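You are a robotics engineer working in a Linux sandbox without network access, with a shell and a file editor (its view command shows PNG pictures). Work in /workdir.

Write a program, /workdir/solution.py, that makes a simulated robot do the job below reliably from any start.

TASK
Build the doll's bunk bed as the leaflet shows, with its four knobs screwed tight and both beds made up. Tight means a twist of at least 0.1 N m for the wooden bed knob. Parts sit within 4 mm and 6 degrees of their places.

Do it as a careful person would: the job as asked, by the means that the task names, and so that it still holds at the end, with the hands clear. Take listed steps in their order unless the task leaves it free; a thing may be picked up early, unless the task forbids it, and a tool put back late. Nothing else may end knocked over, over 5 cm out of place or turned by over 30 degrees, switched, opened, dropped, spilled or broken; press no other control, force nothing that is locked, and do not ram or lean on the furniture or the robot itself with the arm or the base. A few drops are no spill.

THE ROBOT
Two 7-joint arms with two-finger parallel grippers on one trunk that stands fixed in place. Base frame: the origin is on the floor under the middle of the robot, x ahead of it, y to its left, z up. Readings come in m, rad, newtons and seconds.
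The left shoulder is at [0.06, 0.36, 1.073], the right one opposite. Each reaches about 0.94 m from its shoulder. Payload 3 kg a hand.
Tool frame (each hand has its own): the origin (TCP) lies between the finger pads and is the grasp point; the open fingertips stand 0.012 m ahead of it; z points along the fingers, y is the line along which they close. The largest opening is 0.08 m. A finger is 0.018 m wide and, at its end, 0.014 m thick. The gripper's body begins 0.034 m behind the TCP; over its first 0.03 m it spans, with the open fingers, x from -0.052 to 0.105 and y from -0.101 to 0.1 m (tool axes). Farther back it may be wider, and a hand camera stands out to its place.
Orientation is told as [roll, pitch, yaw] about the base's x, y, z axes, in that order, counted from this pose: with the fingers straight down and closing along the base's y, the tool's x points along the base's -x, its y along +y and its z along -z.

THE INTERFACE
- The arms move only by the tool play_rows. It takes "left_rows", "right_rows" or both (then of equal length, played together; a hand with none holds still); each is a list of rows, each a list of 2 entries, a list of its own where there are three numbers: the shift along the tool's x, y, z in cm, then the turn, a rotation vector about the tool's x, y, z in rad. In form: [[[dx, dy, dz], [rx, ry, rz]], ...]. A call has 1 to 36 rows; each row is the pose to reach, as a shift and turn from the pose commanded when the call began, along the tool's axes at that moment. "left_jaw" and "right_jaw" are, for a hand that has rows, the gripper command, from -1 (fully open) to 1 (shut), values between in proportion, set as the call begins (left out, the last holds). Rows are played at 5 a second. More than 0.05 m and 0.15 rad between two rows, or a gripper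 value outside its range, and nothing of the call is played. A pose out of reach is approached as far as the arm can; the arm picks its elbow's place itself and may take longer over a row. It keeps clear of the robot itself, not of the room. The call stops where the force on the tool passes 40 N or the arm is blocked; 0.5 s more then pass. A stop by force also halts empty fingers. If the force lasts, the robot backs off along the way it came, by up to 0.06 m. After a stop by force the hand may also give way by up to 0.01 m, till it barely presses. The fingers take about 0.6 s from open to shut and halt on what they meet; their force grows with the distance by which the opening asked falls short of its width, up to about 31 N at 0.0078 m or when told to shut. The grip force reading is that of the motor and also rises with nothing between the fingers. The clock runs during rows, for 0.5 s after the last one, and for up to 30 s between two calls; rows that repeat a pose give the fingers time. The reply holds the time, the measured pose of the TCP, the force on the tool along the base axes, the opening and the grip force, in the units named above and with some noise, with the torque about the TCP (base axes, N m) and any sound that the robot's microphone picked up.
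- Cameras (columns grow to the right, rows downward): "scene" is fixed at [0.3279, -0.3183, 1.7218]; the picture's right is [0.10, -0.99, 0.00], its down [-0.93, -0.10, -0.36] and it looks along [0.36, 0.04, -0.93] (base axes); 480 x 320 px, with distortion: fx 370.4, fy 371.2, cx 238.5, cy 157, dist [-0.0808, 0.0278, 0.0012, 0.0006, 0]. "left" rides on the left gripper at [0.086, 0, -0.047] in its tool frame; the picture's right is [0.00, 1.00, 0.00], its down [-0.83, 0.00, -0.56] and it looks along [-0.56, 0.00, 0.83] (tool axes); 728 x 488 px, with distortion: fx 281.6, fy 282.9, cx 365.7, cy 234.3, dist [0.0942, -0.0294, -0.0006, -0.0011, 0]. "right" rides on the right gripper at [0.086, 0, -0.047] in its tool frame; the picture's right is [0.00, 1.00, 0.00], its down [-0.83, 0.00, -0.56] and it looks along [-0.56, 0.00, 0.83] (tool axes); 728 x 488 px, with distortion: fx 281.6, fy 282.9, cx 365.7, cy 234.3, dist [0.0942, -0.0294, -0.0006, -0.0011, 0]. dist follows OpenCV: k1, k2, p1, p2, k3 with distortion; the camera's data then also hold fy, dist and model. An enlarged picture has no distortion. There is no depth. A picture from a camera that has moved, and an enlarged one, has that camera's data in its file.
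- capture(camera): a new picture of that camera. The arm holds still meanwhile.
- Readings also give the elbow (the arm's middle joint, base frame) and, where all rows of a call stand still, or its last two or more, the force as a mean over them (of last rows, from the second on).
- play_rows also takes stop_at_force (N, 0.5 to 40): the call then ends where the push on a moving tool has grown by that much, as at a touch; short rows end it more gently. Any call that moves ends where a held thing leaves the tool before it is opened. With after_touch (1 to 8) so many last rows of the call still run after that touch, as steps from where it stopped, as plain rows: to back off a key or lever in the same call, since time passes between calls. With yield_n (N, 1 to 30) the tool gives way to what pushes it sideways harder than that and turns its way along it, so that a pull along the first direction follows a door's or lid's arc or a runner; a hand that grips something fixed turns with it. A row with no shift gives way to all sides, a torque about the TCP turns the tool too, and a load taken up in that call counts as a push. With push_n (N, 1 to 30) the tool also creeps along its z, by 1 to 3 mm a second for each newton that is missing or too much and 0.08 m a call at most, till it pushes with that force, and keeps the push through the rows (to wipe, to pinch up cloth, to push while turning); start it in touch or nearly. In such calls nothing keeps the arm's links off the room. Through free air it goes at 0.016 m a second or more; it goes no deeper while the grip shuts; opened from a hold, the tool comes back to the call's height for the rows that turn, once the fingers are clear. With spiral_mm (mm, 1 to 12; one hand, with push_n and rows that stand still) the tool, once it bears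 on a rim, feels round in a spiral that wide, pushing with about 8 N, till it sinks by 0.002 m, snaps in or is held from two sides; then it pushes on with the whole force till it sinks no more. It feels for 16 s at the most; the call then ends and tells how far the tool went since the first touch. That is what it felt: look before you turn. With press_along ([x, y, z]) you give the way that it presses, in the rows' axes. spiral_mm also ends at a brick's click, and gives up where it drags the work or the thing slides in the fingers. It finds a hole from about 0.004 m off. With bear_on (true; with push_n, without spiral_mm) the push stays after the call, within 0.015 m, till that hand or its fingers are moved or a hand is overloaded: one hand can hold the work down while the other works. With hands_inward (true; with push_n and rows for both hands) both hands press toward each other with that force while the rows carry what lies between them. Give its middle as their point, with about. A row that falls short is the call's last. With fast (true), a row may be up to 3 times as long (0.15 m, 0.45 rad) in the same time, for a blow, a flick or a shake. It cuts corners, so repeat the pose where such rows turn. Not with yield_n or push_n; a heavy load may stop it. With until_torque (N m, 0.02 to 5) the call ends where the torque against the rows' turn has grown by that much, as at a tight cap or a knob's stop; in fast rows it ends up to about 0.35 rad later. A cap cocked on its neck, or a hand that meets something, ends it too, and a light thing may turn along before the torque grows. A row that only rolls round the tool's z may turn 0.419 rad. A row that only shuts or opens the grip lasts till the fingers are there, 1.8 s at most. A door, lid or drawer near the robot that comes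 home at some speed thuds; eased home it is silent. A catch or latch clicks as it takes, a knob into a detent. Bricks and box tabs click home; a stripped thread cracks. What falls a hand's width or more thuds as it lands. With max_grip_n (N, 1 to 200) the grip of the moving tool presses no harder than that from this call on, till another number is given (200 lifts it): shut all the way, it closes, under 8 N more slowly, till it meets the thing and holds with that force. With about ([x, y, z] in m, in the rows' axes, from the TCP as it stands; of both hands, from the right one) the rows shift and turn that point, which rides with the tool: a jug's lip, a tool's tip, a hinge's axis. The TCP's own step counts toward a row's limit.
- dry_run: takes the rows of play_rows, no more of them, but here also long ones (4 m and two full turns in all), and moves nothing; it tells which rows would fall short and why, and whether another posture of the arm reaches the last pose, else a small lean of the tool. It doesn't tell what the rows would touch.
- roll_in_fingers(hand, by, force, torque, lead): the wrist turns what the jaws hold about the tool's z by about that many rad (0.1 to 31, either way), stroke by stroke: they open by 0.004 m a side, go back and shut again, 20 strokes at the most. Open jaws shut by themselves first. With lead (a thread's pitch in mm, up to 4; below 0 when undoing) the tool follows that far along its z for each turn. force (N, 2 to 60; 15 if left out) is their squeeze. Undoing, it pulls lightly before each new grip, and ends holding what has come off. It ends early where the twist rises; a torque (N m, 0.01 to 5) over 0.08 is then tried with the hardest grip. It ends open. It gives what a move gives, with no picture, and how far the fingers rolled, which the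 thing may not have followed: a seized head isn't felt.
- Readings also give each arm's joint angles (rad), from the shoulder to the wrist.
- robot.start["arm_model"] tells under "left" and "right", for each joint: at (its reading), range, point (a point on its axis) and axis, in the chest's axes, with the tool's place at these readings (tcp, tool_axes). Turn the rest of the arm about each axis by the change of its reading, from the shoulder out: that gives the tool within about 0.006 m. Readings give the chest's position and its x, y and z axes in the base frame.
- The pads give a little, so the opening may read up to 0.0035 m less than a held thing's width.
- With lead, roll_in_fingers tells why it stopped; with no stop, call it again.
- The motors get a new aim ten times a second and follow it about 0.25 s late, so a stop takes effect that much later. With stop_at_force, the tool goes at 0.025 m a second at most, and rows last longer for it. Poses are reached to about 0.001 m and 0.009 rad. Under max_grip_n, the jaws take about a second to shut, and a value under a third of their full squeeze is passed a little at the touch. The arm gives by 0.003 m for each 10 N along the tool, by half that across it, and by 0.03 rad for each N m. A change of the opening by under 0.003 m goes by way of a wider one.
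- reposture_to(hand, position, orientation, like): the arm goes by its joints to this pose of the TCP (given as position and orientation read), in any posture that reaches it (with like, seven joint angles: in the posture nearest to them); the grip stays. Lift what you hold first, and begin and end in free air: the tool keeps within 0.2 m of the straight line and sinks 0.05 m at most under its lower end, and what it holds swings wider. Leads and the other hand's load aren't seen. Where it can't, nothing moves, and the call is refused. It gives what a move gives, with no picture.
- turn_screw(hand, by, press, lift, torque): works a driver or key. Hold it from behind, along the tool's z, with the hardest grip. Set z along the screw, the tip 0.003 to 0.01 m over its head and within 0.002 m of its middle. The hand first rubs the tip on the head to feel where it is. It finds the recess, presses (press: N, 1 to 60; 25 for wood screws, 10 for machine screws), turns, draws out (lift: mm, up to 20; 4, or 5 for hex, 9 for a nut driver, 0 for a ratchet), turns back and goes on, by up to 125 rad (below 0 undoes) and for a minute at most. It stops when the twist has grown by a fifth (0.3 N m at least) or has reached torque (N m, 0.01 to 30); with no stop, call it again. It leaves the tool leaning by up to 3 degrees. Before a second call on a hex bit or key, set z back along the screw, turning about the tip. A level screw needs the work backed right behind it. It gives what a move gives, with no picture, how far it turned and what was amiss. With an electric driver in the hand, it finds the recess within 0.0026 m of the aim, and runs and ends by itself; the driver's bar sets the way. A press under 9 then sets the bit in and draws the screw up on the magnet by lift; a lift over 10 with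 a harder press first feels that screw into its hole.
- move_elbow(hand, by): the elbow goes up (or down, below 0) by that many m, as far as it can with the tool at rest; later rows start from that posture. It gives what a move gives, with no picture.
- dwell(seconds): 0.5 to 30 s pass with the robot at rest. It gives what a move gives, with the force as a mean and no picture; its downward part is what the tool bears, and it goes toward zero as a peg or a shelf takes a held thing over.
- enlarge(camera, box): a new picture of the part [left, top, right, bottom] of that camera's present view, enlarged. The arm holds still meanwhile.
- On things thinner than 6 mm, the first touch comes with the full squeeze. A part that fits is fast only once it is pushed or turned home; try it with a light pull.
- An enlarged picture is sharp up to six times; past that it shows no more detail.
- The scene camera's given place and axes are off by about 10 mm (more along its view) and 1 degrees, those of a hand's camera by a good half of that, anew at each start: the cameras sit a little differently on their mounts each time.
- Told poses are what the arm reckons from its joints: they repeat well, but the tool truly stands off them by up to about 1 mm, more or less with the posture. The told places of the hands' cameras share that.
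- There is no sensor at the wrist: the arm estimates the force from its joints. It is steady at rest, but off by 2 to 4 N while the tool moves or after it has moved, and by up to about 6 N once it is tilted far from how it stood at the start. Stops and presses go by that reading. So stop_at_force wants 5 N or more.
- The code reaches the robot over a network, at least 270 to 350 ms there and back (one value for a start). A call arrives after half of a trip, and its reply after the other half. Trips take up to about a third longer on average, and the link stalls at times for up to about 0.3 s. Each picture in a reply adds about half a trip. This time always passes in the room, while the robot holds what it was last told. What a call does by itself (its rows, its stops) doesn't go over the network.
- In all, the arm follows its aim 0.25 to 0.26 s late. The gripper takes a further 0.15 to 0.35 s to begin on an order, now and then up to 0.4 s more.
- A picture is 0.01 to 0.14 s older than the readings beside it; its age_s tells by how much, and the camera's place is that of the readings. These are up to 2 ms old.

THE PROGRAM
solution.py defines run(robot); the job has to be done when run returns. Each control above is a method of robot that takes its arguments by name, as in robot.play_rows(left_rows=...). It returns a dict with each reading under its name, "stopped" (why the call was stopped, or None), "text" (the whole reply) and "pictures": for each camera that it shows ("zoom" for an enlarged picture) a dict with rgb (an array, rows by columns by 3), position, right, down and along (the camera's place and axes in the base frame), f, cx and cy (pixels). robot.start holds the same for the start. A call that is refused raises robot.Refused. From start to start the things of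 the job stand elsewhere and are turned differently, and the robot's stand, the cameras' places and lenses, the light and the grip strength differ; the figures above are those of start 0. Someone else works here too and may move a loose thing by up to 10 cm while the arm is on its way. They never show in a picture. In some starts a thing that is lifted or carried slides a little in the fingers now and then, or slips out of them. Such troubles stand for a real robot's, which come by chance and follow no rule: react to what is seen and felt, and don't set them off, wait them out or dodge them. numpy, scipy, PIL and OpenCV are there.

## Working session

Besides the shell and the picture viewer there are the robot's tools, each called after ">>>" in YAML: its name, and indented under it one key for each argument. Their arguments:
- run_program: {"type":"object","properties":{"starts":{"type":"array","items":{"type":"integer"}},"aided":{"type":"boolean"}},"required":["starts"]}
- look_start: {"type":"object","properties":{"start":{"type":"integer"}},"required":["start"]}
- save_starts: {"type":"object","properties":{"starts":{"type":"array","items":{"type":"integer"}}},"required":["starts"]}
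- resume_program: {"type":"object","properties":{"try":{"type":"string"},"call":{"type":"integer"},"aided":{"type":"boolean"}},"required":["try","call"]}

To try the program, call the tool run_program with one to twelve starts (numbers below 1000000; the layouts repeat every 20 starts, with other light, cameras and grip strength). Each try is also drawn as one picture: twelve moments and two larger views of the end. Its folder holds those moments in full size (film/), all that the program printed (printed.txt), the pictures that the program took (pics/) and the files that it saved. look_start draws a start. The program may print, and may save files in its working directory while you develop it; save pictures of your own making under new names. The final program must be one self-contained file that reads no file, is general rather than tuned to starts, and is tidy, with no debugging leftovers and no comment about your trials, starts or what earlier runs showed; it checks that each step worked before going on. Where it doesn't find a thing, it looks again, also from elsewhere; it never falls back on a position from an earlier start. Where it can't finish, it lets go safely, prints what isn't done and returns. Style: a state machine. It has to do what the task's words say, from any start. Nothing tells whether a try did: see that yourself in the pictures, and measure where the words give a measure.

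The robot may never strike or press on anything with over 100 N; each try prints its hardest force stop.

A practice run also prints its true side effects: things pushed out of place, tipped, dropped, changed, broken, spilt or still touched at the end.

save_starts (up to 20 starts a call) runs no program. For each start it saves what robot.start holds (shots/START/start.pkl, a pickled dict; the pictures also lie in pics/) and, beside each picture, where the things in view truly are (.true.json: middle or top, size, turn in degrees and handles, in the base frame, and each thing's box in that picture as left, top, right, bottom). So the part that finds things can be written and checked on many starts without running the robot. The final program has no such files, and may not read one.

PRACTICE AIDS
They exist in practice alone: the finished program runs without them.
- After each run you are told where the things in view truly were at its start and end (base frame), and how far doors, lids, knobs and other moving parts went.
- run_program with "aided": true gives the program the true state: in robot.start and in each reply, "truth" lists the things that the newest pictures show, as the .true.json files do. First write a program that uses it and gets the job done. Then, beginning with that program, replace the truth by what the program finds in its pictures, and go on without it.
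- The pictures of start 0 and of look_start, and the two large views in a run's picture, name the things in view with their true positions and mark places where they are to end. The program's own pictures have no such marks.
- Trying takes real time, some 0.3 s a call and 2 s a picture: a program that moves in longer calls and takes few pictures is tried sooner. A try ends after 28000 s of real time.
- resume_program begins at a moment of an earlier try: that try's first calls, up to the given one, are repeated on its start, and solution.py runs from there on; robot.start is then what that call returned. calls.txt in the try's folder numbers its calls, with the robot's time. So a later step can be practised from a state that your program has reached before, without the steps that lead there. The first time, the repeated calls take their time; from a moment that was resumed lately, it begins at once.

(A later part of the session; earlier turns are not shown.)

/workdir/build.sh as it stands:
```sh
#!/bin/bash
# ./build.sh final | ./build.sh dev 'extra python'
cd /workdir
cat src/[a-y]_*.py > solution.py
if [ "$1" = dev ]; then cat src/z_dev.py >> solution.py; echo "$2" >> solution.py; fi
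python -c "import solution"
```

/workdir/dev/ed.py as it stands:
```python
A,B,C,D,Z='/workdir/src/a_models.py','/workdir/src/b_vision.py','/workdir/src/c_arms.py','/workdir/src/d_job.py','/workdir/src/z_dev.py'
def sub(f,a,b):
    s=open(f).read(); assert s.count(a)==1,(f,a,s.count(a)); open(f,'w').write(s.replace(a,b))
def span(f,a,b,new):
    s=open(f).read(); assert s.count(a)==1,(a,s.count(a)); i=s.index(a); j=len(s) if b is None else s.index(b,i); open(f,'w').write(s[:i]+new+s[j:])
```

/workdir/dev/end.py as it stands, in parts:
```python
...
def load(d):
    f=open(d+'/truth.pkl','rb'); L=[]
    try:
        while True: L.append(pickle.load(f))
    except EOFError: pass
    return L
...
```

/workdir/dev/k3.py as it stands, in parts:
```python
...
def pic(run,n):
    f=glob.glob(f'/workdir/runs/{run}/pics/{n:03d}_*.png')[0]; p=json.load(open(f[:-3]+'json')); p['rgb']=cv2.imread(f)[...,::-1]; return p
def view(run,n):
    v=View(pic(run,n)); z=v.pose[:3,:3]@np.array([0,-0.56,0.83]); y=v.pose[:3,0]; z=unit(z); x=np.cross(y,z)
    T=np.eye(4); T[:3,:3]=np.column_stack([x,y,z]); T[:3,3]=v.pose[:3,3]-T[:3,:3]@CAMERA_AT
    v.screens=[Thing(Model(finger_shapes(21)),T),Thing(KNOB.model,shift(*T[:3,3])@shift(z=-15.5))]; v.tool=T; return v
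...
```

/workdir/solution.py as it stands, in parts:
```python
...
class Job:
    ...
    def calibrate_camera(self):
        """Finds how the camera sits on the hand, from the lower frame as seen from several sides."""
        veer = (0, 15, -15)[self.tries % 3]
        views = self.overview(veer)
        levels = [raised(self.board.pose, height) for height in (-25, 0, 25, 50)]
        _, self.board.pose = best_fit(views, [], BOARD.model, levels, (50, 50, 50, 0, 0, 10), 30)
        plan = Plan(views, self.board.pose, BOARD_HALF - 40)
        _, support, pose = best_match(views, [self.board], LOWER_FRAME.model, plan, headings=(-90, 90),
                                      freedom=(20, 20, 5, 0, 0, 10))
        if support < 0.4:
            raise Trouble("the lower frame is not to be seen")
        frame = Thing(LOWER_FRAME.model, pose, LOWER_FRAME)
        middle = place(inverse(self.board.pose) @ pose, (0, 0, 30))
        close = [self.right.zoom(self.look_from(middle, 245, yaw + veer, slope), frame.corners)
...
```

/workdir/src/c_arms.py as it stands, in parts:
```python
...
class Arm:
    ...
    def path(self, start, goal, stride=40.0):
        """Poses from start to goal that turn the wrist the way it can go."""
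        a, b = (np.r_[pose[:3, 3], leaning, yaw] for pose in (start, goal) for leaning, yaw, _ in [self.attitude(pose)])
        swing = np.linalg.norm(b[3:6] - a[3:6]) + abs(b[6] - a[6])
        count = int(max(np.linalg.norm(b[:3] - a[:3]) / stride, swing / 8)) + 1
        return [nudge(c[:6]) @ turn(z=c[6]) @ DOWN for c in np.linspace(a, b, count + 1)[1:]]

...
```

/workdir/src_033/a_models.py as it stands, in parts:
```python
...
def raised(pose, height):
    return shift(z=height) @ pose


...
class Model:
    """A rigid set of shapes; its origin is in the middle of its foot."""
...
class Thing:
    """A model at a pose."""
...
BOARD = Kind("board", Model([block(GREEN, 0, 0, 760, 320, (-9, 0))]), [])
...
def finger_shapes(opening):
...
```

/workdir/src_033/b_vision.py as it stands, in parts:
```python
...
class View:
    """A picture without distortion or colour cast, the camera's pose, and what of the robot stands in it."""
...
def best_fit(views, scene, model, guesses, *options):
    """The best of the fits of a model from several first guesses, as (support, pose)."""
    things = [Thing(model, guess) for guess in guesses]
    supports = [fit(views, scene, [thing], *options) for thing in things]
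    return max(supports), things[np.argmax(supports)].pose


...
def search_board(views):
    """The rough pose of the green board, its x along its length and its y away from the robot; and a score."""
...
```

View /workdir/pics/m1.png

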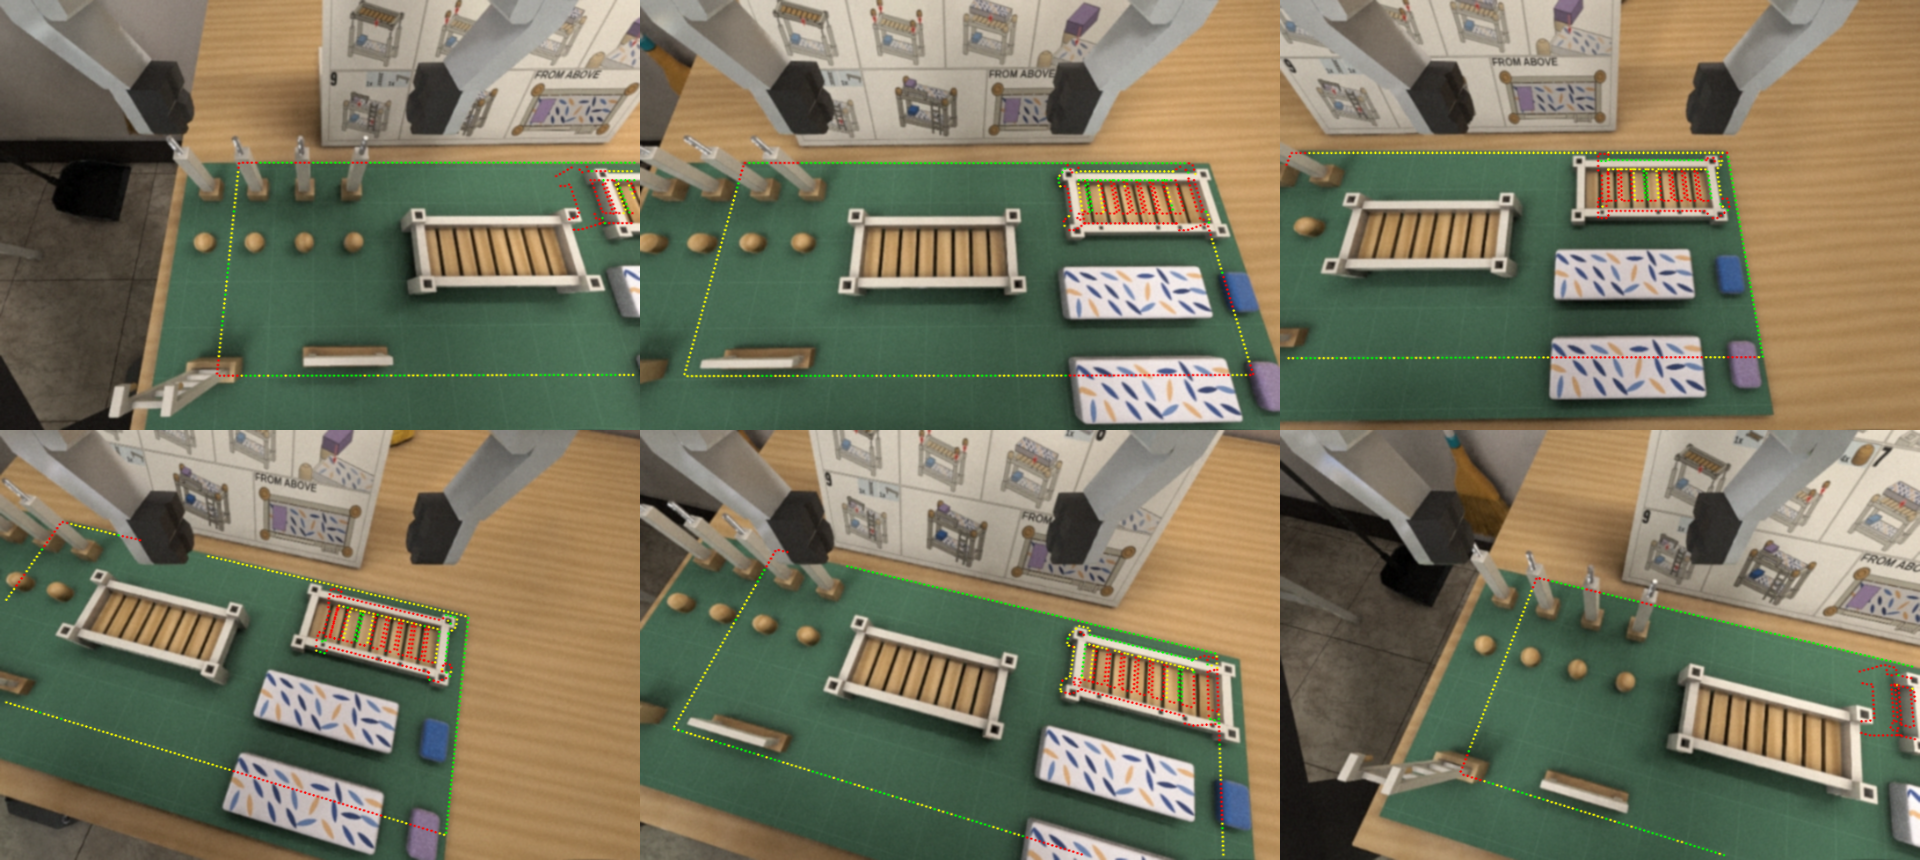

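```bash
cd /workdir; cat > dev/c3.py <<'E'
exec(open('/workdir/dev/k3.py').read().split('for run,a,b,c in')[0])
for run in sys.argv[1:]:
    t=time.time()
    P=[json.load(open(f[:-3]+'json'))|{'rgb':cv2.imread(f)[...,::-1]} for f in sorted(glob.glob(f'/workdir/runs/{run}/pics/000*.png'))]
    sc,bp=search_board([View(p) for p in P])
    fs=sorted(glob.glob(f'/workdir/runs/{run}/pics/*.png'))[3:]
    ns=[int(os.path.basename(f)[:3]) for f in fs if 'right' in f][:3]
    views=[View(pic(run,n)) for n in ns]
    for v,n in zip(views,ns): v.screens=[Thing(Model(finger_shapes(80)),view(run,n).tool)]
    s2,b2=search_board(views); out=[]
    for g in (bp,b2):
        s,p=best_fit(views,[],BOARD.model,[raised(g,h) for h in (-25,0,25,50)],(50,50,50,0,0,10),30)
        out.append('%s -> %.2f %s'%(rel(g)[[0,1,2,5]].round(),s,rel(p)[[0,1,2,5]].round()))
    print(run[-3:],' | '.join(out),'%.0fs'%(time.time()-t),flush=True)
E
export OMP_NUM_THREADS=1 OPENBLAS_NUM_THREADS=1
timeout 100 python dev/c3.py 033_start{124,125,126,127,128,129,130,131,132,133,134,135} > /tmp/c1.txt 2>&1 &
timeout 100 python dev/c3.py 032_start{112,113,114,115,116,117,118,119,120,121,122,123} 030_start104 > /tmp/c2.txt 2>&1; wait; cat /tmp/c1.txt /tmp/c2.txt
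```

```text
124 [ 18.  43. -49.   0.] -> 0.67 [ 33.  42. -78.  -0.] | [ -3.   0. -34.   0.] -> 0.81 [-10.  -3.  -2.   0.] 11s
125 [ -3.   0. -19.   0.] -> 0.69 [-0. -5. -8.  1.] | [ -3.   0. -34.   0.] -> 0.69 [-0. -5. -8.  1.] 11s
126 [ 29.  32. -34.   0.] -> 0.84 [-4.  2. -8.  0.] | [ -3.   0. -19.   0.] -> 0.84 [-4.  2. -8.  0.] 11s
127 [ 7. 11. -4.  0.] -> 0.74 [-4.  6. -4. -0.] | [-14.  11. -19.   0.] -> 0.74 [-4.  6. -4. -0.] 11s
128 [ 29.  11. -19.   0.] -> 0.82 [13.  6.  5. -0.] | [  7.  11. -19.   0.] -> 0.81 [13.  6.  5. -0.] 11s
129 [ 18.   0. -19.   0.] -> 0.85 [  3. -10.   5.   0.] | [ -3.   0. -19.   0.] -> 0.85 [  3. -10.   5.   0.] 11s
130 [  7.  11. -19.   0.] -> 0.89 [ 4.  3. -5.  0.] | [ -3.   0. -19.   0.] -> 0.89 [ 4.  3. -5.  0.] 12s
131 [ -3.   0. -19.   0.] -> 0.92 [ 4. -8.  8. -0.] | [  7. -10.  -4.   0.] -> 0.92 [ 4. -8.  8. -0.] 12s
112 [  7.  11. -34.   0.] -> 0.66 [  1.  -3. -12.   1.] | [ -3.   0. -34.   0.] -> 0.66 [  1.  -3. -12.   1.] 11s
113 [  7.  32. -19.   0.] -> 0.81 [-7.  1.  3.  0.] | [-3.  0. -4.  0.] -> 0.81 [-7.  1.  3.  0.] 11s
114 [  7.  11. -19.   0.] -> 0.87 [ -7.   5. -12.   0.] | [-14.  11. -34.   0.] -> 0.87 [ -7.   5. -12.   0.] 11s
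115 [  7. -10.  -4.   0.] -> 0.87 [ 1.  2. -3. -0.] | [-14.  11. -34.   0.] -> 0.87 [ 1.  2. -3. -0.] 11s
116 [-14.  11. -19.   0.] -> 0.88 [-6.  1. -3. -0.] | [ -3.   0. -19.   0.] -> 0.88 [-6.  1. -3. -0.] 11s
117 [-3.  0. -4.  0.] -> 0.91 [ 4.  2.  5. -0.] | [ -3.   0. -19.   0.] -> 0.91 [ 4.  2.  5. -0.] 11s
118 [  7.  11. -19.   0.] -> 0.55 [-4. -6.  6. -1.] | [ -3.   0. -19.   0.] -> 0.55 [-4. -6.  6. -1.] 10s
119 [  7.  11. -19.   0.] -> 0.88 [ -3.   6. -10.  -0.] | [-14.  11. -19.   0.] -> 0.88 [ -3.   6. -10.  -0.] 11s
120 [-24.   0.  -4.   0.] -> 0.77 [-1. -5.  1.  1.] | [ -3.   0. -19.   0.] -> 0.77 [-1. -5.  1.  1.] 9s
```

```bash
cd /workdir; cat > /tmp/e4.py <<'E'
exec(open('/workdir/dev/ed.py').read())
sub(D,'''        levels = [raised(self.board.pose, height) for height in (-25, 0, 25, 50)]
''','''        _, roughly = search_board(views)
        levels = [raised(roughly, height) for height in (-25, 0, 25, 50)]
''')
E
python /tmp/e4.py; ./build.sh final; python -c "import ast;ast.parse(open('solution.py').read())"; diff solution_033.py solution.py; cp solution.py solution_034.py; grep -n "open(\|pickle\|truth\|imwrite" solution.py; head -30 solution.py
```

```text
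1501c1501,1502
<         levels = [raised(self.board.pose, height) for height in (-25, 0, 25, 50)]
---
>         _, roughly = search_board(views)
>         levels = [raised(roughly, height) for height in (-25, 0, 25, 50)]
"""Builds the doll's bunk bed with a two-armed robot.

Lengths are in mm and poses are 4 x 4 matrices in the robot's base frame, unless said otherwise.
The bed's own x runs from the head end to the foot end, its y from the front to the back.
"""
import itertools
from contextlib import suppress
from dataclasses import dataclass

import cv2
import numpy as np
from scipy.optimize import least_squares
from scipy.spatial import ConvexHull
from scipy.spatial.transform import Rotation


# ---------------------------------------------------------------- poses

def shift(x=0.0, y=0.0, z=0.0):
    pose = np.eye(4)
    pose[:3, 3] = x, y, z
    return pose


def turn(x=0.0, y=0.0, z=0.0):
    """The pose that turns by a rotation vector given in degrees."""
    pose = np.eye(4)
    pose[:3, :3] = Rotation.from_rotvec([x, y, z], degrees=True).as_matrix()
    return pose
```

>>> run_program:
  starts: [124,136,137,138,139,140,141,142]

```text
start 124: the program ran to its end; ended at 1194 s after 462 calls; force stops 0; side effects: none; picture: runs/034_start124/film.png
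truly, at the start (base frame, m): upper bunk frame middle [0.898, -0.339, 0.737], turned -45.0 degrees; bed post middle [0.488, 0.099, 0.788], turned -45.0 degrees; bed post middle [0.53, 0.057, 0.788], turned -45.0 degrees; bed post middle [0.573, 0.014, 0.788], turned -45.0 degrees; bed post middle [0.615, -0.028, 0.788], turned -45.0 degrees; doll mattress middle [0.795, -0.392, 0.74], turned -45.0 degrees; blue doll pillow middle [0.885, -0.482, 0.737], turned -45.0 degrees; doll mattress middle [0.728, -0.46, 0.74], turned -45.0 degrees; purple doll pillow middle [0.818, -0.549, 0.737], turned -45.0 degrees; guard rail middle [0.467, -0.156, 0.749], turned -45.0 degrees; bunk ladder middle [0.368, -0.064, 0.798], turned -45.0 degrees; wooden bed knob middle [0.438, 0.049, 0.739], turned -45.0 degrees; wooden bed knob middle [0.481, 0.007, 0.739], turned -45.0 degrees; wooden bed knob middle [0.523, -0.035, 0.739], turned -45.0 degrees; wooden bed knob middle [0.566, -0.078, 0.739], turned -45.0 degrees; doll bunk leaflet middle [0.859, -0.026, 0.853], turned -44.0 degrees
truly, at the end (base frame, m): upper bunk frame middle [0.677, -0.2, 0.852], turned -49.0 degrees; bed post middle [0.591, -0.159, 0.811], turned -49.0 degrees; bed post middle [0.708, -0.292, 0.811], turned -49.0 degrees; bed post middle [0.648, -0.109, 0.811], turned -50.0 degrees; bed post middle [0.765, -0.242, 0.811], turned -49.0 degrees; doll mattress middle [0.677, -0.2, 0.761], turned -48.0 degrees; blue doll pillow middle [0.64, -0.158, 0.78], turned -48.0 degrees; doll mattress middle [0.677, -0.201, 0.86], turned -49.0 degrees; purple doll pillow middle [0.639, -0.157, 0.879], turned -48.0 degrees; guard rail middle [0.636, -0.205, 0.869], turned -49.0 degrees; bunk ladder middle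 [0.683, -0.266, 0.798], turned -49.0 degrees; wooden bed knob middle [0.765, -0.242, 0.87], turned -107.0 degrees; wooden bed knob middle [0.708, -0.292, 0.87], turned -128.0 degrees; wooden bed knob middle [0.591, -0.159, 0.87], turned -9.0 degrees; wooden bed knob middle [0.648, -0.109, 0.87], turned -46.0 degrees
The bunk bed is built.

start 136: the program ran to its end; ended at 1209 s after 463 calls; force stops 0; side effects: none; picture: runs/034_start136/film.png
truly, at the start (base frame, m): upper bunk frame middle [0.898, -0.339, 0.737], turned -45.0 degrees; bed post middle [0.488, 0.099, 0.788], turned -45.0 degrees; bed post middle [0.53, 0.057, 0.788], turned -45.0 degrees; bed post middle [0.573, 0.014, 0.788], turned -45.0 degrees; bed post middle [0.615, -0.028, 0.788], turned -45.0 degrees; doll mattress middle [0.795, -0.392, 0.74], turned -45.0 degrees; blue doll pillow middle [0.885, -0.482, 0.737], turned -45.0 degrees; doll mattress middle [0.728, -0.46, 0.74], turned -45.0 degrees; purple doll pillow middle [0.818, -0.549, 0.737], turned -45.0 degrees; guard rail middle [0.467, -0.156, 0.749], turned -45.0 degrees; bunk ladder middle [0.368, -0.064, 0.798], turned -45.0 degrees; wooden bed knob middle [0.438, 0.049, 0.739], turned -45.0 degrees; wooden bed knob middle [0.481, 0.007, 0.739], turned -45.0 degrees; wooden bed knob middle [0.523, -0.035, 0.739], turned -45.0 degrees; wooden bed knob middle [0.566, -0.078, 0.739], turned -45.0 degrees; doll bunk leaflet middle [0.807, 0.002, 0.853], turned -44.0 degrees
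truly, at the end (base frame, m): upper bunk frame middle [0.664, -0.198, 0.852], turned -49.0 degrees; bed post middle [0.578, -0.156, 0.811], turned -50.0 degrees; bed post middle [0.694, -0.29, 0.811], turned -50.0 degrees; bed post middle [0.635, -0.106, 0.811], turned -51.0 degrees; bed post middle [0.751, -0.241, 0.811], turned -54.0 degrees; doll mattress middle [0.664, -0.198, 0.761], turned -48.0 degrees; blue doll pillow middle [0.627, -0.156, 0.78], turned -49.0 degrees; doll mattress middle [0.665, -0.199, 0.86], turned -49.0 degrees; purple doll pillow middle [0.626, -0.155, 0.879], turned -49.0 degrees; guard rail middle [0.623, -0.203, 0.869], turned -49.0 degrees; bunk ladder middle [0.669, -0.264, 0.798], turned -49.0 degrees; wooden bed knob middle [0.751, -0.241, 0.87], turned -111.0 degrees; wooden bed knob middle [0.694, -0.29, 0.87], turned -131.0 degrees; wooden bed knob middle [0.635, -0.106, 0.87], turned -128.0 degrees; wooden bed knob middle [0.578, -0.156, 0.87], turned 11.0 degrees
The bunk bed is built.

start 137: the program ran to its end; ended at 1183 s after 465 calls; force stops 0; side effects: none; picture: runs/034_start137/film.png
truly, at the start (base frame, m): upper bunk frame middle [0.898, -0.339, 0.737], turned -45.0 degrees; bed post middle [0.488, 0.099, 0.788], turned -45.0 degrees; bed post middle [0.53, 0.057, 0.788], turned -45.0 degrees; bed post middle [0.573, 0.014, 0.788], turned -45.0 degrees; bed post middle [0.615, -0.028, 0.788], turned -45.0 degrees; doll mattress middle [0.795, -0.392, 0.74], turned -45.0 degrees; blue doll pillow middle [0.885, -0.482, 0.737], turned -45.0 degrees; doll mattress middle [0.728, -0.46, 0.74], turned -45.0 degrees; purple doll pillow middle [0.818, -0.549, 0.737], turned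 -45.0 degrees; guard rail middle [0.467, -0.156, 0.749], turned -45.0 degrees; bunk ladder middle [0.368, -0.064, 0.798], turned -45.0 degrees; wooden bed knob middle [0.438, 0.049, 0.739], turned -45.0 degrees; wooden bed knob middle [0.481, 0.007, 0.739], turned -45.0 degrees; wooden bed knob middle [0.523, -0.035, 0.739], turned -45.0 degrees; wooden bed knob middle [0.566, -0.078, 0.739], turned -45.0 degrees; doll bunk leaflet middle [0.843, -0.03, 0.853], turned -45.0 degrees
truly, at the end (base frame, m): upper bunk frame middle [0.671, -0.201, 0.852], turned -48.0 degrees; bed post middle [0.584, -0.161, 0.811], turned -48.0 degrees; bed post middle [0.704, -0.293, 0.811], turned -48.0 degrees; bed post middle [0.64, -0.11, 0.811], turned -48.0 degrees; bed post middle [0.76, -0.241, 0.811], turned -50.0 degrees; doll mattress middle [0.671, -0.202, 0.761], turned -47.0 degrees; blue doll pillow middle [0.634, -0.159, 0.78], turned -47.0 degrees; doll mattress middle [0.671, -0.202, 0.86], turned -47.0 degrees; purple doll pillow middle [0.633, -0.159, 0.879], turned -48.0 degrees; guard rail middle [0.63, -0.206, 0.869], turned -48.0 degrees; bunk ladder middle [0.678, -0.267, 0.798], turned -48.0 degrees; wooden bed knob middle [0.76, -0.241, 0.87], turned -106.0 degrees; wooden bed knob middle [0.704, -0.293, 0.87], turned -127.0 degrees; wooden bed knob middle [0.64, -0.11, 0.87], turned -77.0 degrees; wooden bed knob middle [0.584, -0.161, 0.87], turned 17.0 degrees
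The bunk bed is built.

start 138: the program ran to its end; ended at 1185 s after 469 calls; force stops 0; side effects: none; picture: runs/034_start138/film.png
truly, at the start (base frame, m): upper bunk frame middle [0.898, -0.339, 0.737], turned -45.0 degrees; bed post middle [0.488, 0.099, 0.788], turned -45.0 degrees; bed post middle [0.53, 0.057, 0.788], turned -45.0 degrees; bed post middle [0.573, 0.014, 0.788], turned -45.0 degrees; bed post middle [0.615, -0.028, 0.788], turned -45.0 degrees; doll mattress middle [0.795, -0.392, 0.74], turned -45.0 degrees; blue doll pillow middle [0.885, -0.482, 0.737], turned -45.0 degrees; doll mattress middle [0.728, -0.46, 0.74], turned -45.0 degrees; purple doll pillow middle [0.818, -0.549, 0.737], turned -45.0 degrees; guard rail middle [0.467, -0.156, 0.749], turned -45.0 degrees; bunk ladder middle [0.368, -0.064, 0.798], turned -45.0 degrees; wooden bed knob middle [0.438, 0.049, 0.739], turned -45.0 degrees; wooden bed knob middle [0.481, 0.007, 0.739], turned -45.0 degrees; wooden bed knob middle [0.523, -0.035, 0.739], turned -45.0 degrees; wooden bed knob middle [0.566, -0.078, 0.739], turned -45.0 degrees; lower bunk frame middle [0.668, -0.202, 0.749], turned -45.0 degrees
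truly, at the end (base frame, m): upper bunk frame middle [0.671, -0.204, 0.852], turned -50.0 degrees; bed post middle [0.586, -0.16, 0.811], turned -51.0 degrees; bed post middle [0.699, -0.296, 0.811], turned -51.0 degrees; bed post middle [0.644, -0.111, 0.811], turned -51.0 degrees; bed post middle [0.758, -0.248, 0.811], turned -51.0 degrees; doll mattress middle [0.671, -0.202, 0.761], turned -50.0 degrees; blue doll pillow middle [0.635, -0.159, 0.78], turned -49.0 degrees; doll mattress middle [0.67, -0.204, 0.86], turned -50.0 degrees; purple doll pillow middle [0.634, -0.161, 0.879], turned -50.0 degrees; guard rail middle [0.629, -0.208, 0.869], turned -50.0 degrees; bunk ladder middle [0.675, -0.271, 0.798], turned -49.0 degrees; wooden bed knob middle [0.758, -0.248, 0.87], turned -109.0 degrees; wooden bed knob middle [0.698, -0.296, 0.87], turned -131.0 degrees; wooden bed knob middle [0.644, -0.111, 0.87], turned -127.0 degrees; wooden bed knob middle [0.586, -0.16, 0.87], turned -6.0 degrees
The bunk bed is built.

start 139: the program ran to its end; ended at 1188 s after 478 calls; force stops 0; side effects: none; picture: runs/034_start139/film.png
truly, at the start (base frame, m): upper bunk frame middle [0.898, -0.339, 0.737], turned -45.0 degrees; bed post middle [0.488, 0.099, 0.788], turned -45.0 degrees; bed post middle [0.53, 0.057, 0.788], turned -45.0 degrees; bed post middle [0.573, 0.014, 0.788], turned -45.0 degrees; bed post middle [0.615, -0.028, 0.788], turned -45.0 degrees; doll mattress middle [0.795, -0.392, 0.74], turned -45.0 degrees; blue doll pillow middle [0.885, -0.482, 0.737], turned -45.0 degrees; doll mattress middle [0.728, -0.46, 0.74], turned -45.0 degrees; purple doll pillow middle [0.818, -0.549, 0.737], turned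 -45.0 degrees; guard rail middle [0.467, -0.156, 0.749], turned -45.0 degrees; bunk ladder middle [0.368, -0.064, 0.798], turned -45.0 degrees; wooden bed knob middle [0.438, 0.049, 0.739], turned -45.0 degrees; wooden bed knob middle [0.481, 0.007, 0.739], turned -45.0 degrees; wooden bed knob middle [0.523, -0.035, 0.739], turned -45.0 degrees; wooden bed knob middle [0.566, -0.078, 0.739], turned -45.0 degrees; doll bunk leaflet middle [0.817, 0.008, 0.853], turned -48.0 degrees
truly, at the end (base frame, m): upper bunk frame middle [0.666, -0.207, 0.852], turned -51.0 degrees; bed post middle [0.58, -0.161, 0.811], turned -52.0 degrees; bed post middle [0.691, -0.3, 0.811], turned -53.0 degrees; bed post middle [0.64, -0.115, 0.811], turned -52.0 degrees; bed post middle [0.751, -0.252, 0.811], turned -52.0 degrees; doll mattress middle [0.666, -0.207, 0.761], turned -51.0 degrees; blue doll pillow middle [0.629, -0.163, 0.78], turned -50.0 degrees; doll mattress middle [0.665, -0.207, 0.86], turned -51.0 degrees; purple doll pillow middle [0.629, -0.162, 0.879], turned -52.0 degrees; guard rail middle [0.624, -0.209, 0.869], turned -51.0 degrees; bunk ladder middle [0.668, -0.273, 0.798], turned -51.0 degrees; wooden bed knob middle [0.751, -0.252, 0.87], turned -109.0 degrees; wooden bed knob middle [0.691, -0.3, 0.87], turned -37.0 degrees; wooden bed knob middle [0.58, -0.161, 0.87], turned -61.0 degrees; wooden bed knob middle [0.64, -0.115, 0.87], turned -67.0 degrees
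The bunk bed is built.

start 140: the program ran to its end; ended at 1251 s after 497 calls; force stops 0; side effects: none; picture: runs/034_start140/film.png
truly, at the start (base frame, m): upper bunk frame middle [0.898, -0.339, 0.737], turned -45.0 degrees; bed post middle [0.488, 0.099, 0.788], turned -45.0 degrees; bed post middle [0.53, 0.057, 0.788], turned -45.0 degrees; bed post middle [0.573, 0.014, 0.788], turned -45.0 degrees; bed post middle [0.615, -0.028, 0.788], turned -45.0 degrees; doll mattress middle [0.795, -0.392, 0.74], turned -45.0 degrees; blue doll pillow middle [0.885, -0.482, 0.737], turned -45.0 degrees; doll mattress middle [0.728, -0.46, 0.74], turned -45.0 degrees; purple doll pillow middle [0.818, -0.549, 0.737], turned -45.0 degrees; guard rail middle [0.467, -0.156, 0.749], turned -45.0 degrees; bunk ladder middle [0.368, -0.064, 0.798], turned -45.0 degrees; wooden bed knob middle [0.438, 0.049, 0.739], turned -45.0 degrees; wooden bed knob middle [0.481, 0.007, 0.739], turned -45.0 degrees; wooden bed knob middle [0.523, -0.035, 0.739], turned -45.0 degrees; wooden bed knob middle [0.566, -0.078, 0.739], turned -45.0 degrees; green project board middle [0.647, -0.223, 0.738], turned -45.0 degrees
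truly, at the end (base frame, m): upper bunk frame middle [0.671, -0.201, 0.852], turned -47.0 degrees; bed post middle [0.583, -0.163, 0.811], turned -47.0 degrees; bed post middle [0.704, -0.292, 0.811], turned -48.0 degrees; bed post middle [0.638, -0.111, 0.811], turned -48.0 degrees; bed post middle [0.759, -0.24, 0.811], turned -52.0 degrees; doll mattress middle [0.671, -0.202, 0.761], turned -46.0 degrees; blue doll pillow middle [0.632, -0.16, 0.78], turned -47.0 degrees; doll mattress middle [0.672, -0.201, 0.86], turned -47.0 degrees; purple doll pillow middle [0.632, -0.159, 0.879], turned -48.0 degrees; guard rail middle [0.63, -0.207, 0.869], turned -48.0 degrees; bunk ladder middle [0.679, -0.266, 0.798], turned -47.0 degrees; wooden bed knob middle [0.759, -0.24, 0.87], turned -104.0 degrees; wooden bed knob middle [0.704, -0.292, 0.87], turned -17.0 degrees; wooden bed knob middle [0.583, -0.163, 0.87], turned -6.0 degrees; wooden bed knob middle [0.638, -0.111, 0.87], turned -50.0 degrees
carry: the knob slipped out of the fingers
The bunk bed is built.

start 141: the program ran to its end; ended at 1175 s after 474 calls; force stops 0; side effects: none; picture: runs/034_start141/film.png
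truly, at the start (base frame, m): upper bunk frame middle [0.898, -0.34, 0.737], turned -45.0 degrees; bed post middle [0.488, 0.099, 0.788], turned -45.0 degrees; bed post middle [0.53, 0.056, 0.788], turned -45.0 degrees; bed post middle [0.573, 0.014, 0.788], turned -45.0 degrees; bed post middle [0.615, -0.028, 0.788], turned -45.0 degrees; doll mattress middle [0.795, -0.393, 0.74], turned -45.0 degrees; blue doll pillow middle [0.885, -0.482, 0.737], turned -45.0 degrees; doll mattress middle [0.728, -0.46, 0.74], turned -45.0 degrees; purple doll pillow middle [0.818, -0.55, 0.737], turned -45.0 degrees; guard rail middle [0.467, -0.156, 0.749], turned -45.0 degrees; bunk ladder middle [0.368, -0.064, 0.798], turned -45.0 degrees; wooden bed knob middle [0.438, 0.049, 0.739], turned -45.0 degrees; wooden bed knob middle [0.481, 0.007, 0.739], turned -45.0 degrees; wooden bed knob middle [0.523, -0.035, 0.739], turned -45.0 degrees; wooden bed knob middle [0.566, -0.078, 0.739], turned -45.0 degrees; lower bunk frame middle [0.668, -0.202, 0.749], turned -45.0 degrees
truly, at the end (base frame, m): upper bunk frame middle [0.676, -0.2, 0.852], turned -47.0 degrees; bed post middle [0.588, -0.16, 0.811], turned -49.0 degrees; bed post middle [0.708, -0.291, 0.811], turned -48.0 degrees; bed post middle [0.644, -0.109, 0.811], turned -49.0 degrees; bed post middle [0.764, -0.239, 0.811], turned -47.0 degrees; doll mattress middle [0.676, -0.2, 0.761], turned -47.0 degrees; blue doll pillow middle [0.639, -0.16, 0.78], turned -47.0 degrees; doll mattress middle [0.674, -0.2, 0.86], turned -47.0 degrees; purple doll pillow middle [0.636, -0.158, 0.879], turned -47.0 degrees; guard rail middle [0.634, -0.206, 0.869], turned -47.0 degrees; bunk ladder middle [0.682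, -0.266, 0.798], turned -47.0 degrees; wooden bed knob middle [0.764, -0.239, 0.87], turned -108.0 degrees; wooden bed knob middle [0.708, -0.291, 0.87], turned -126.0 degrees; wooden bed knob middle [0.588, -0.16, 0.87], turned -61.0 degrees; wooden bed knob middle [0.644, -0.109, 0.87], turned -56.0 degrees
The bunk bed is built.

start 142: the program ran to its end; ended at 1210 s after 497 calls; force stops 0; side effects: none; picture: runs/034_start142/film.png
truly, at the start (base frame, m): upper bunk frame middle [0.898, -0.339, 0.737], turned -45.0 degrees; bed post middle [0.488, 0.099, 0.788], turned -45.0 degrees; bed post middle [0.53, 0.057, 0.788], turned -45.0 degrees; bed post middle [0.573, 0.014, 0.788], turned -45.0 degrees; bed post middle [0.615, -0.028, 0.788], turned -45.0 degrees; doll mattress middle [0.795, -0.392, 0.74], turned -45.0 degrees; blue doll pillow middle [0.885, -0.482, 0.737], turned -45.0 degrees; doll mattress middle [0.728, -0.46, 0.74], turned -45.0 degrees; purple doll pillow middle [0.818, -0.549, 0.737], turned -45.0 degrees; guard rail middle [0.467, -0.156, 0.749], turned -45.0 degrees; bunk ladder middle [0.368, -0.064, 0.798], turned -45.0 degrees; wooden bed knob middle [0.438, 0.049, 0.739], turned -45.0 degrees; wooden bed knob middle [0.481, 0.007, 0.739], turned -45.0 degrees; wooden bed knob middle [0.523, -0.035, 0.739], turned -45.0 degrees; wooden bed knob middle [0.566, -0.078, 0.739], turned -45.0 degrees; lower bunk frame middle [0.668, -0.202, 0.749], turned -45.0 degrees
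truly, at the end (base frame, m): upper bunk frame middle [0.671, -0.202, 0.852], turned -47.0 degrees; bed post middle [0.582, -0.162, 0.811], turned -52.0 degrees; bed post middle [0.703, -0.294, 0.811], turned -49.0 degrees; bed post middle [0.638, -0.111, 0.811], turned -52.0 degrees; bed post middle [0.759, -0.242, 0.811], turned -49.0 degrees; doll mattress middle [0.67, -0.202, 0.761], turned -46.0 degrees; blue doll pillow middle [0.631, -0.162, 0.78], turned -47.0 degrees; doll mattress middle [0.67, -0.203, 0.86], turned -48.0 degrees; purple doll pillow middle [0.631, -0.16, 0.879], turned -48.0 degrees; guard rail middle [0.629, -0.208, 0.869], turned -47.0 degrees; bunk ladder middle [0.678, -0.267, 0.798], turned -47.0 degrees; wooden bed knob middle [0.759, -0.242, 0.87], turned -103.0 degrees; wooden bed knob middle [0.703, -0.294, 0.87], turned -124.0 degrees; wooden bed knob middle [0.638, -0.111, 0.87], turned -86.0 degrees; wooden bed knob middle [0.582, -0.162, 0.87], turned 11.0 degrees
carry: the right hand did not arrive: stopped in row 13 (right hand): the held thing left the tool; the commanded pose is now the measured one
The bunk bed is built.
```

```bash
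cd /workdir; cmp solution.py solution_034.py && echo same; python - <<'E'
import cv2,numpy as np
ims=[cv2.imread(f'runs/034_start{n}/film.png')[600:,:640] for n in (124,136,137,138,139,140,141,142)]
cv2.imwrite('pics/m1.png',np.vstack([np.hstack(ims[i:i+4]) for i in (0,4)]))
E
```

```text
same
```

View /workdir/pics/m1.png

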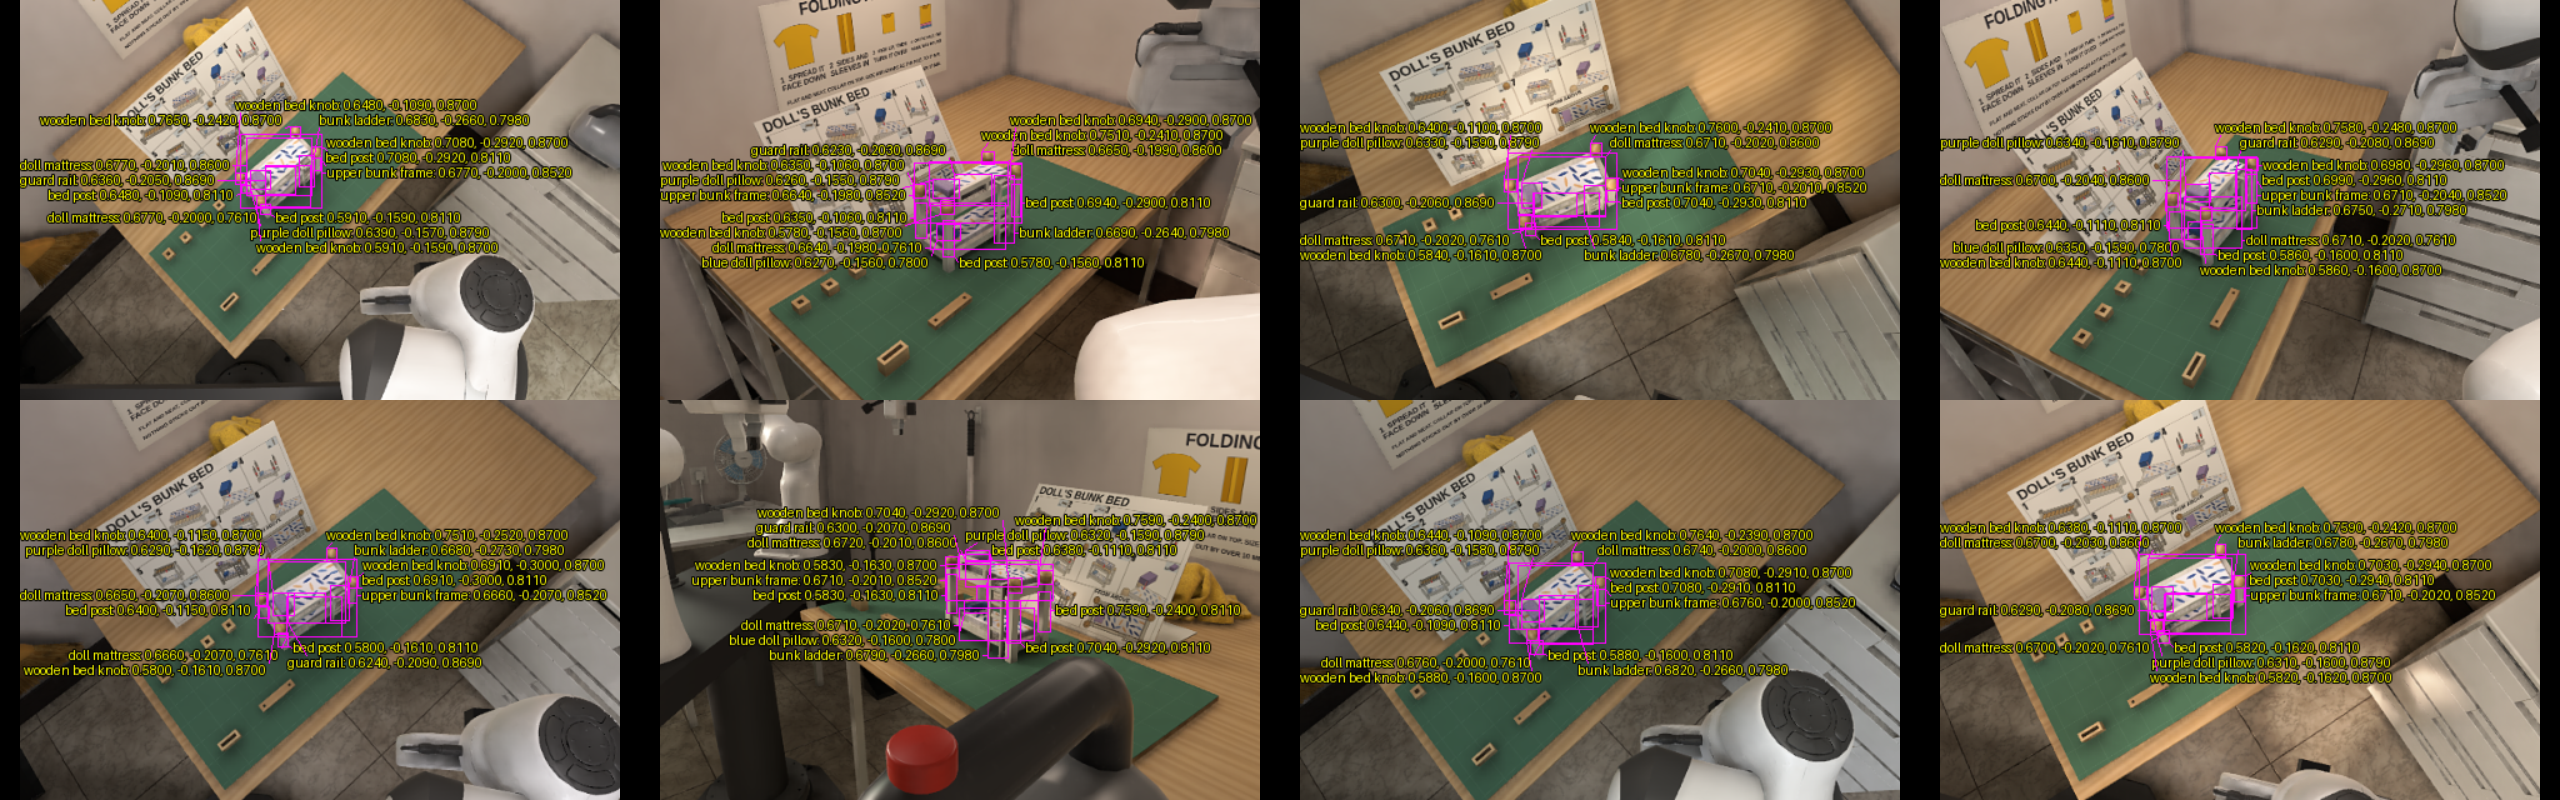

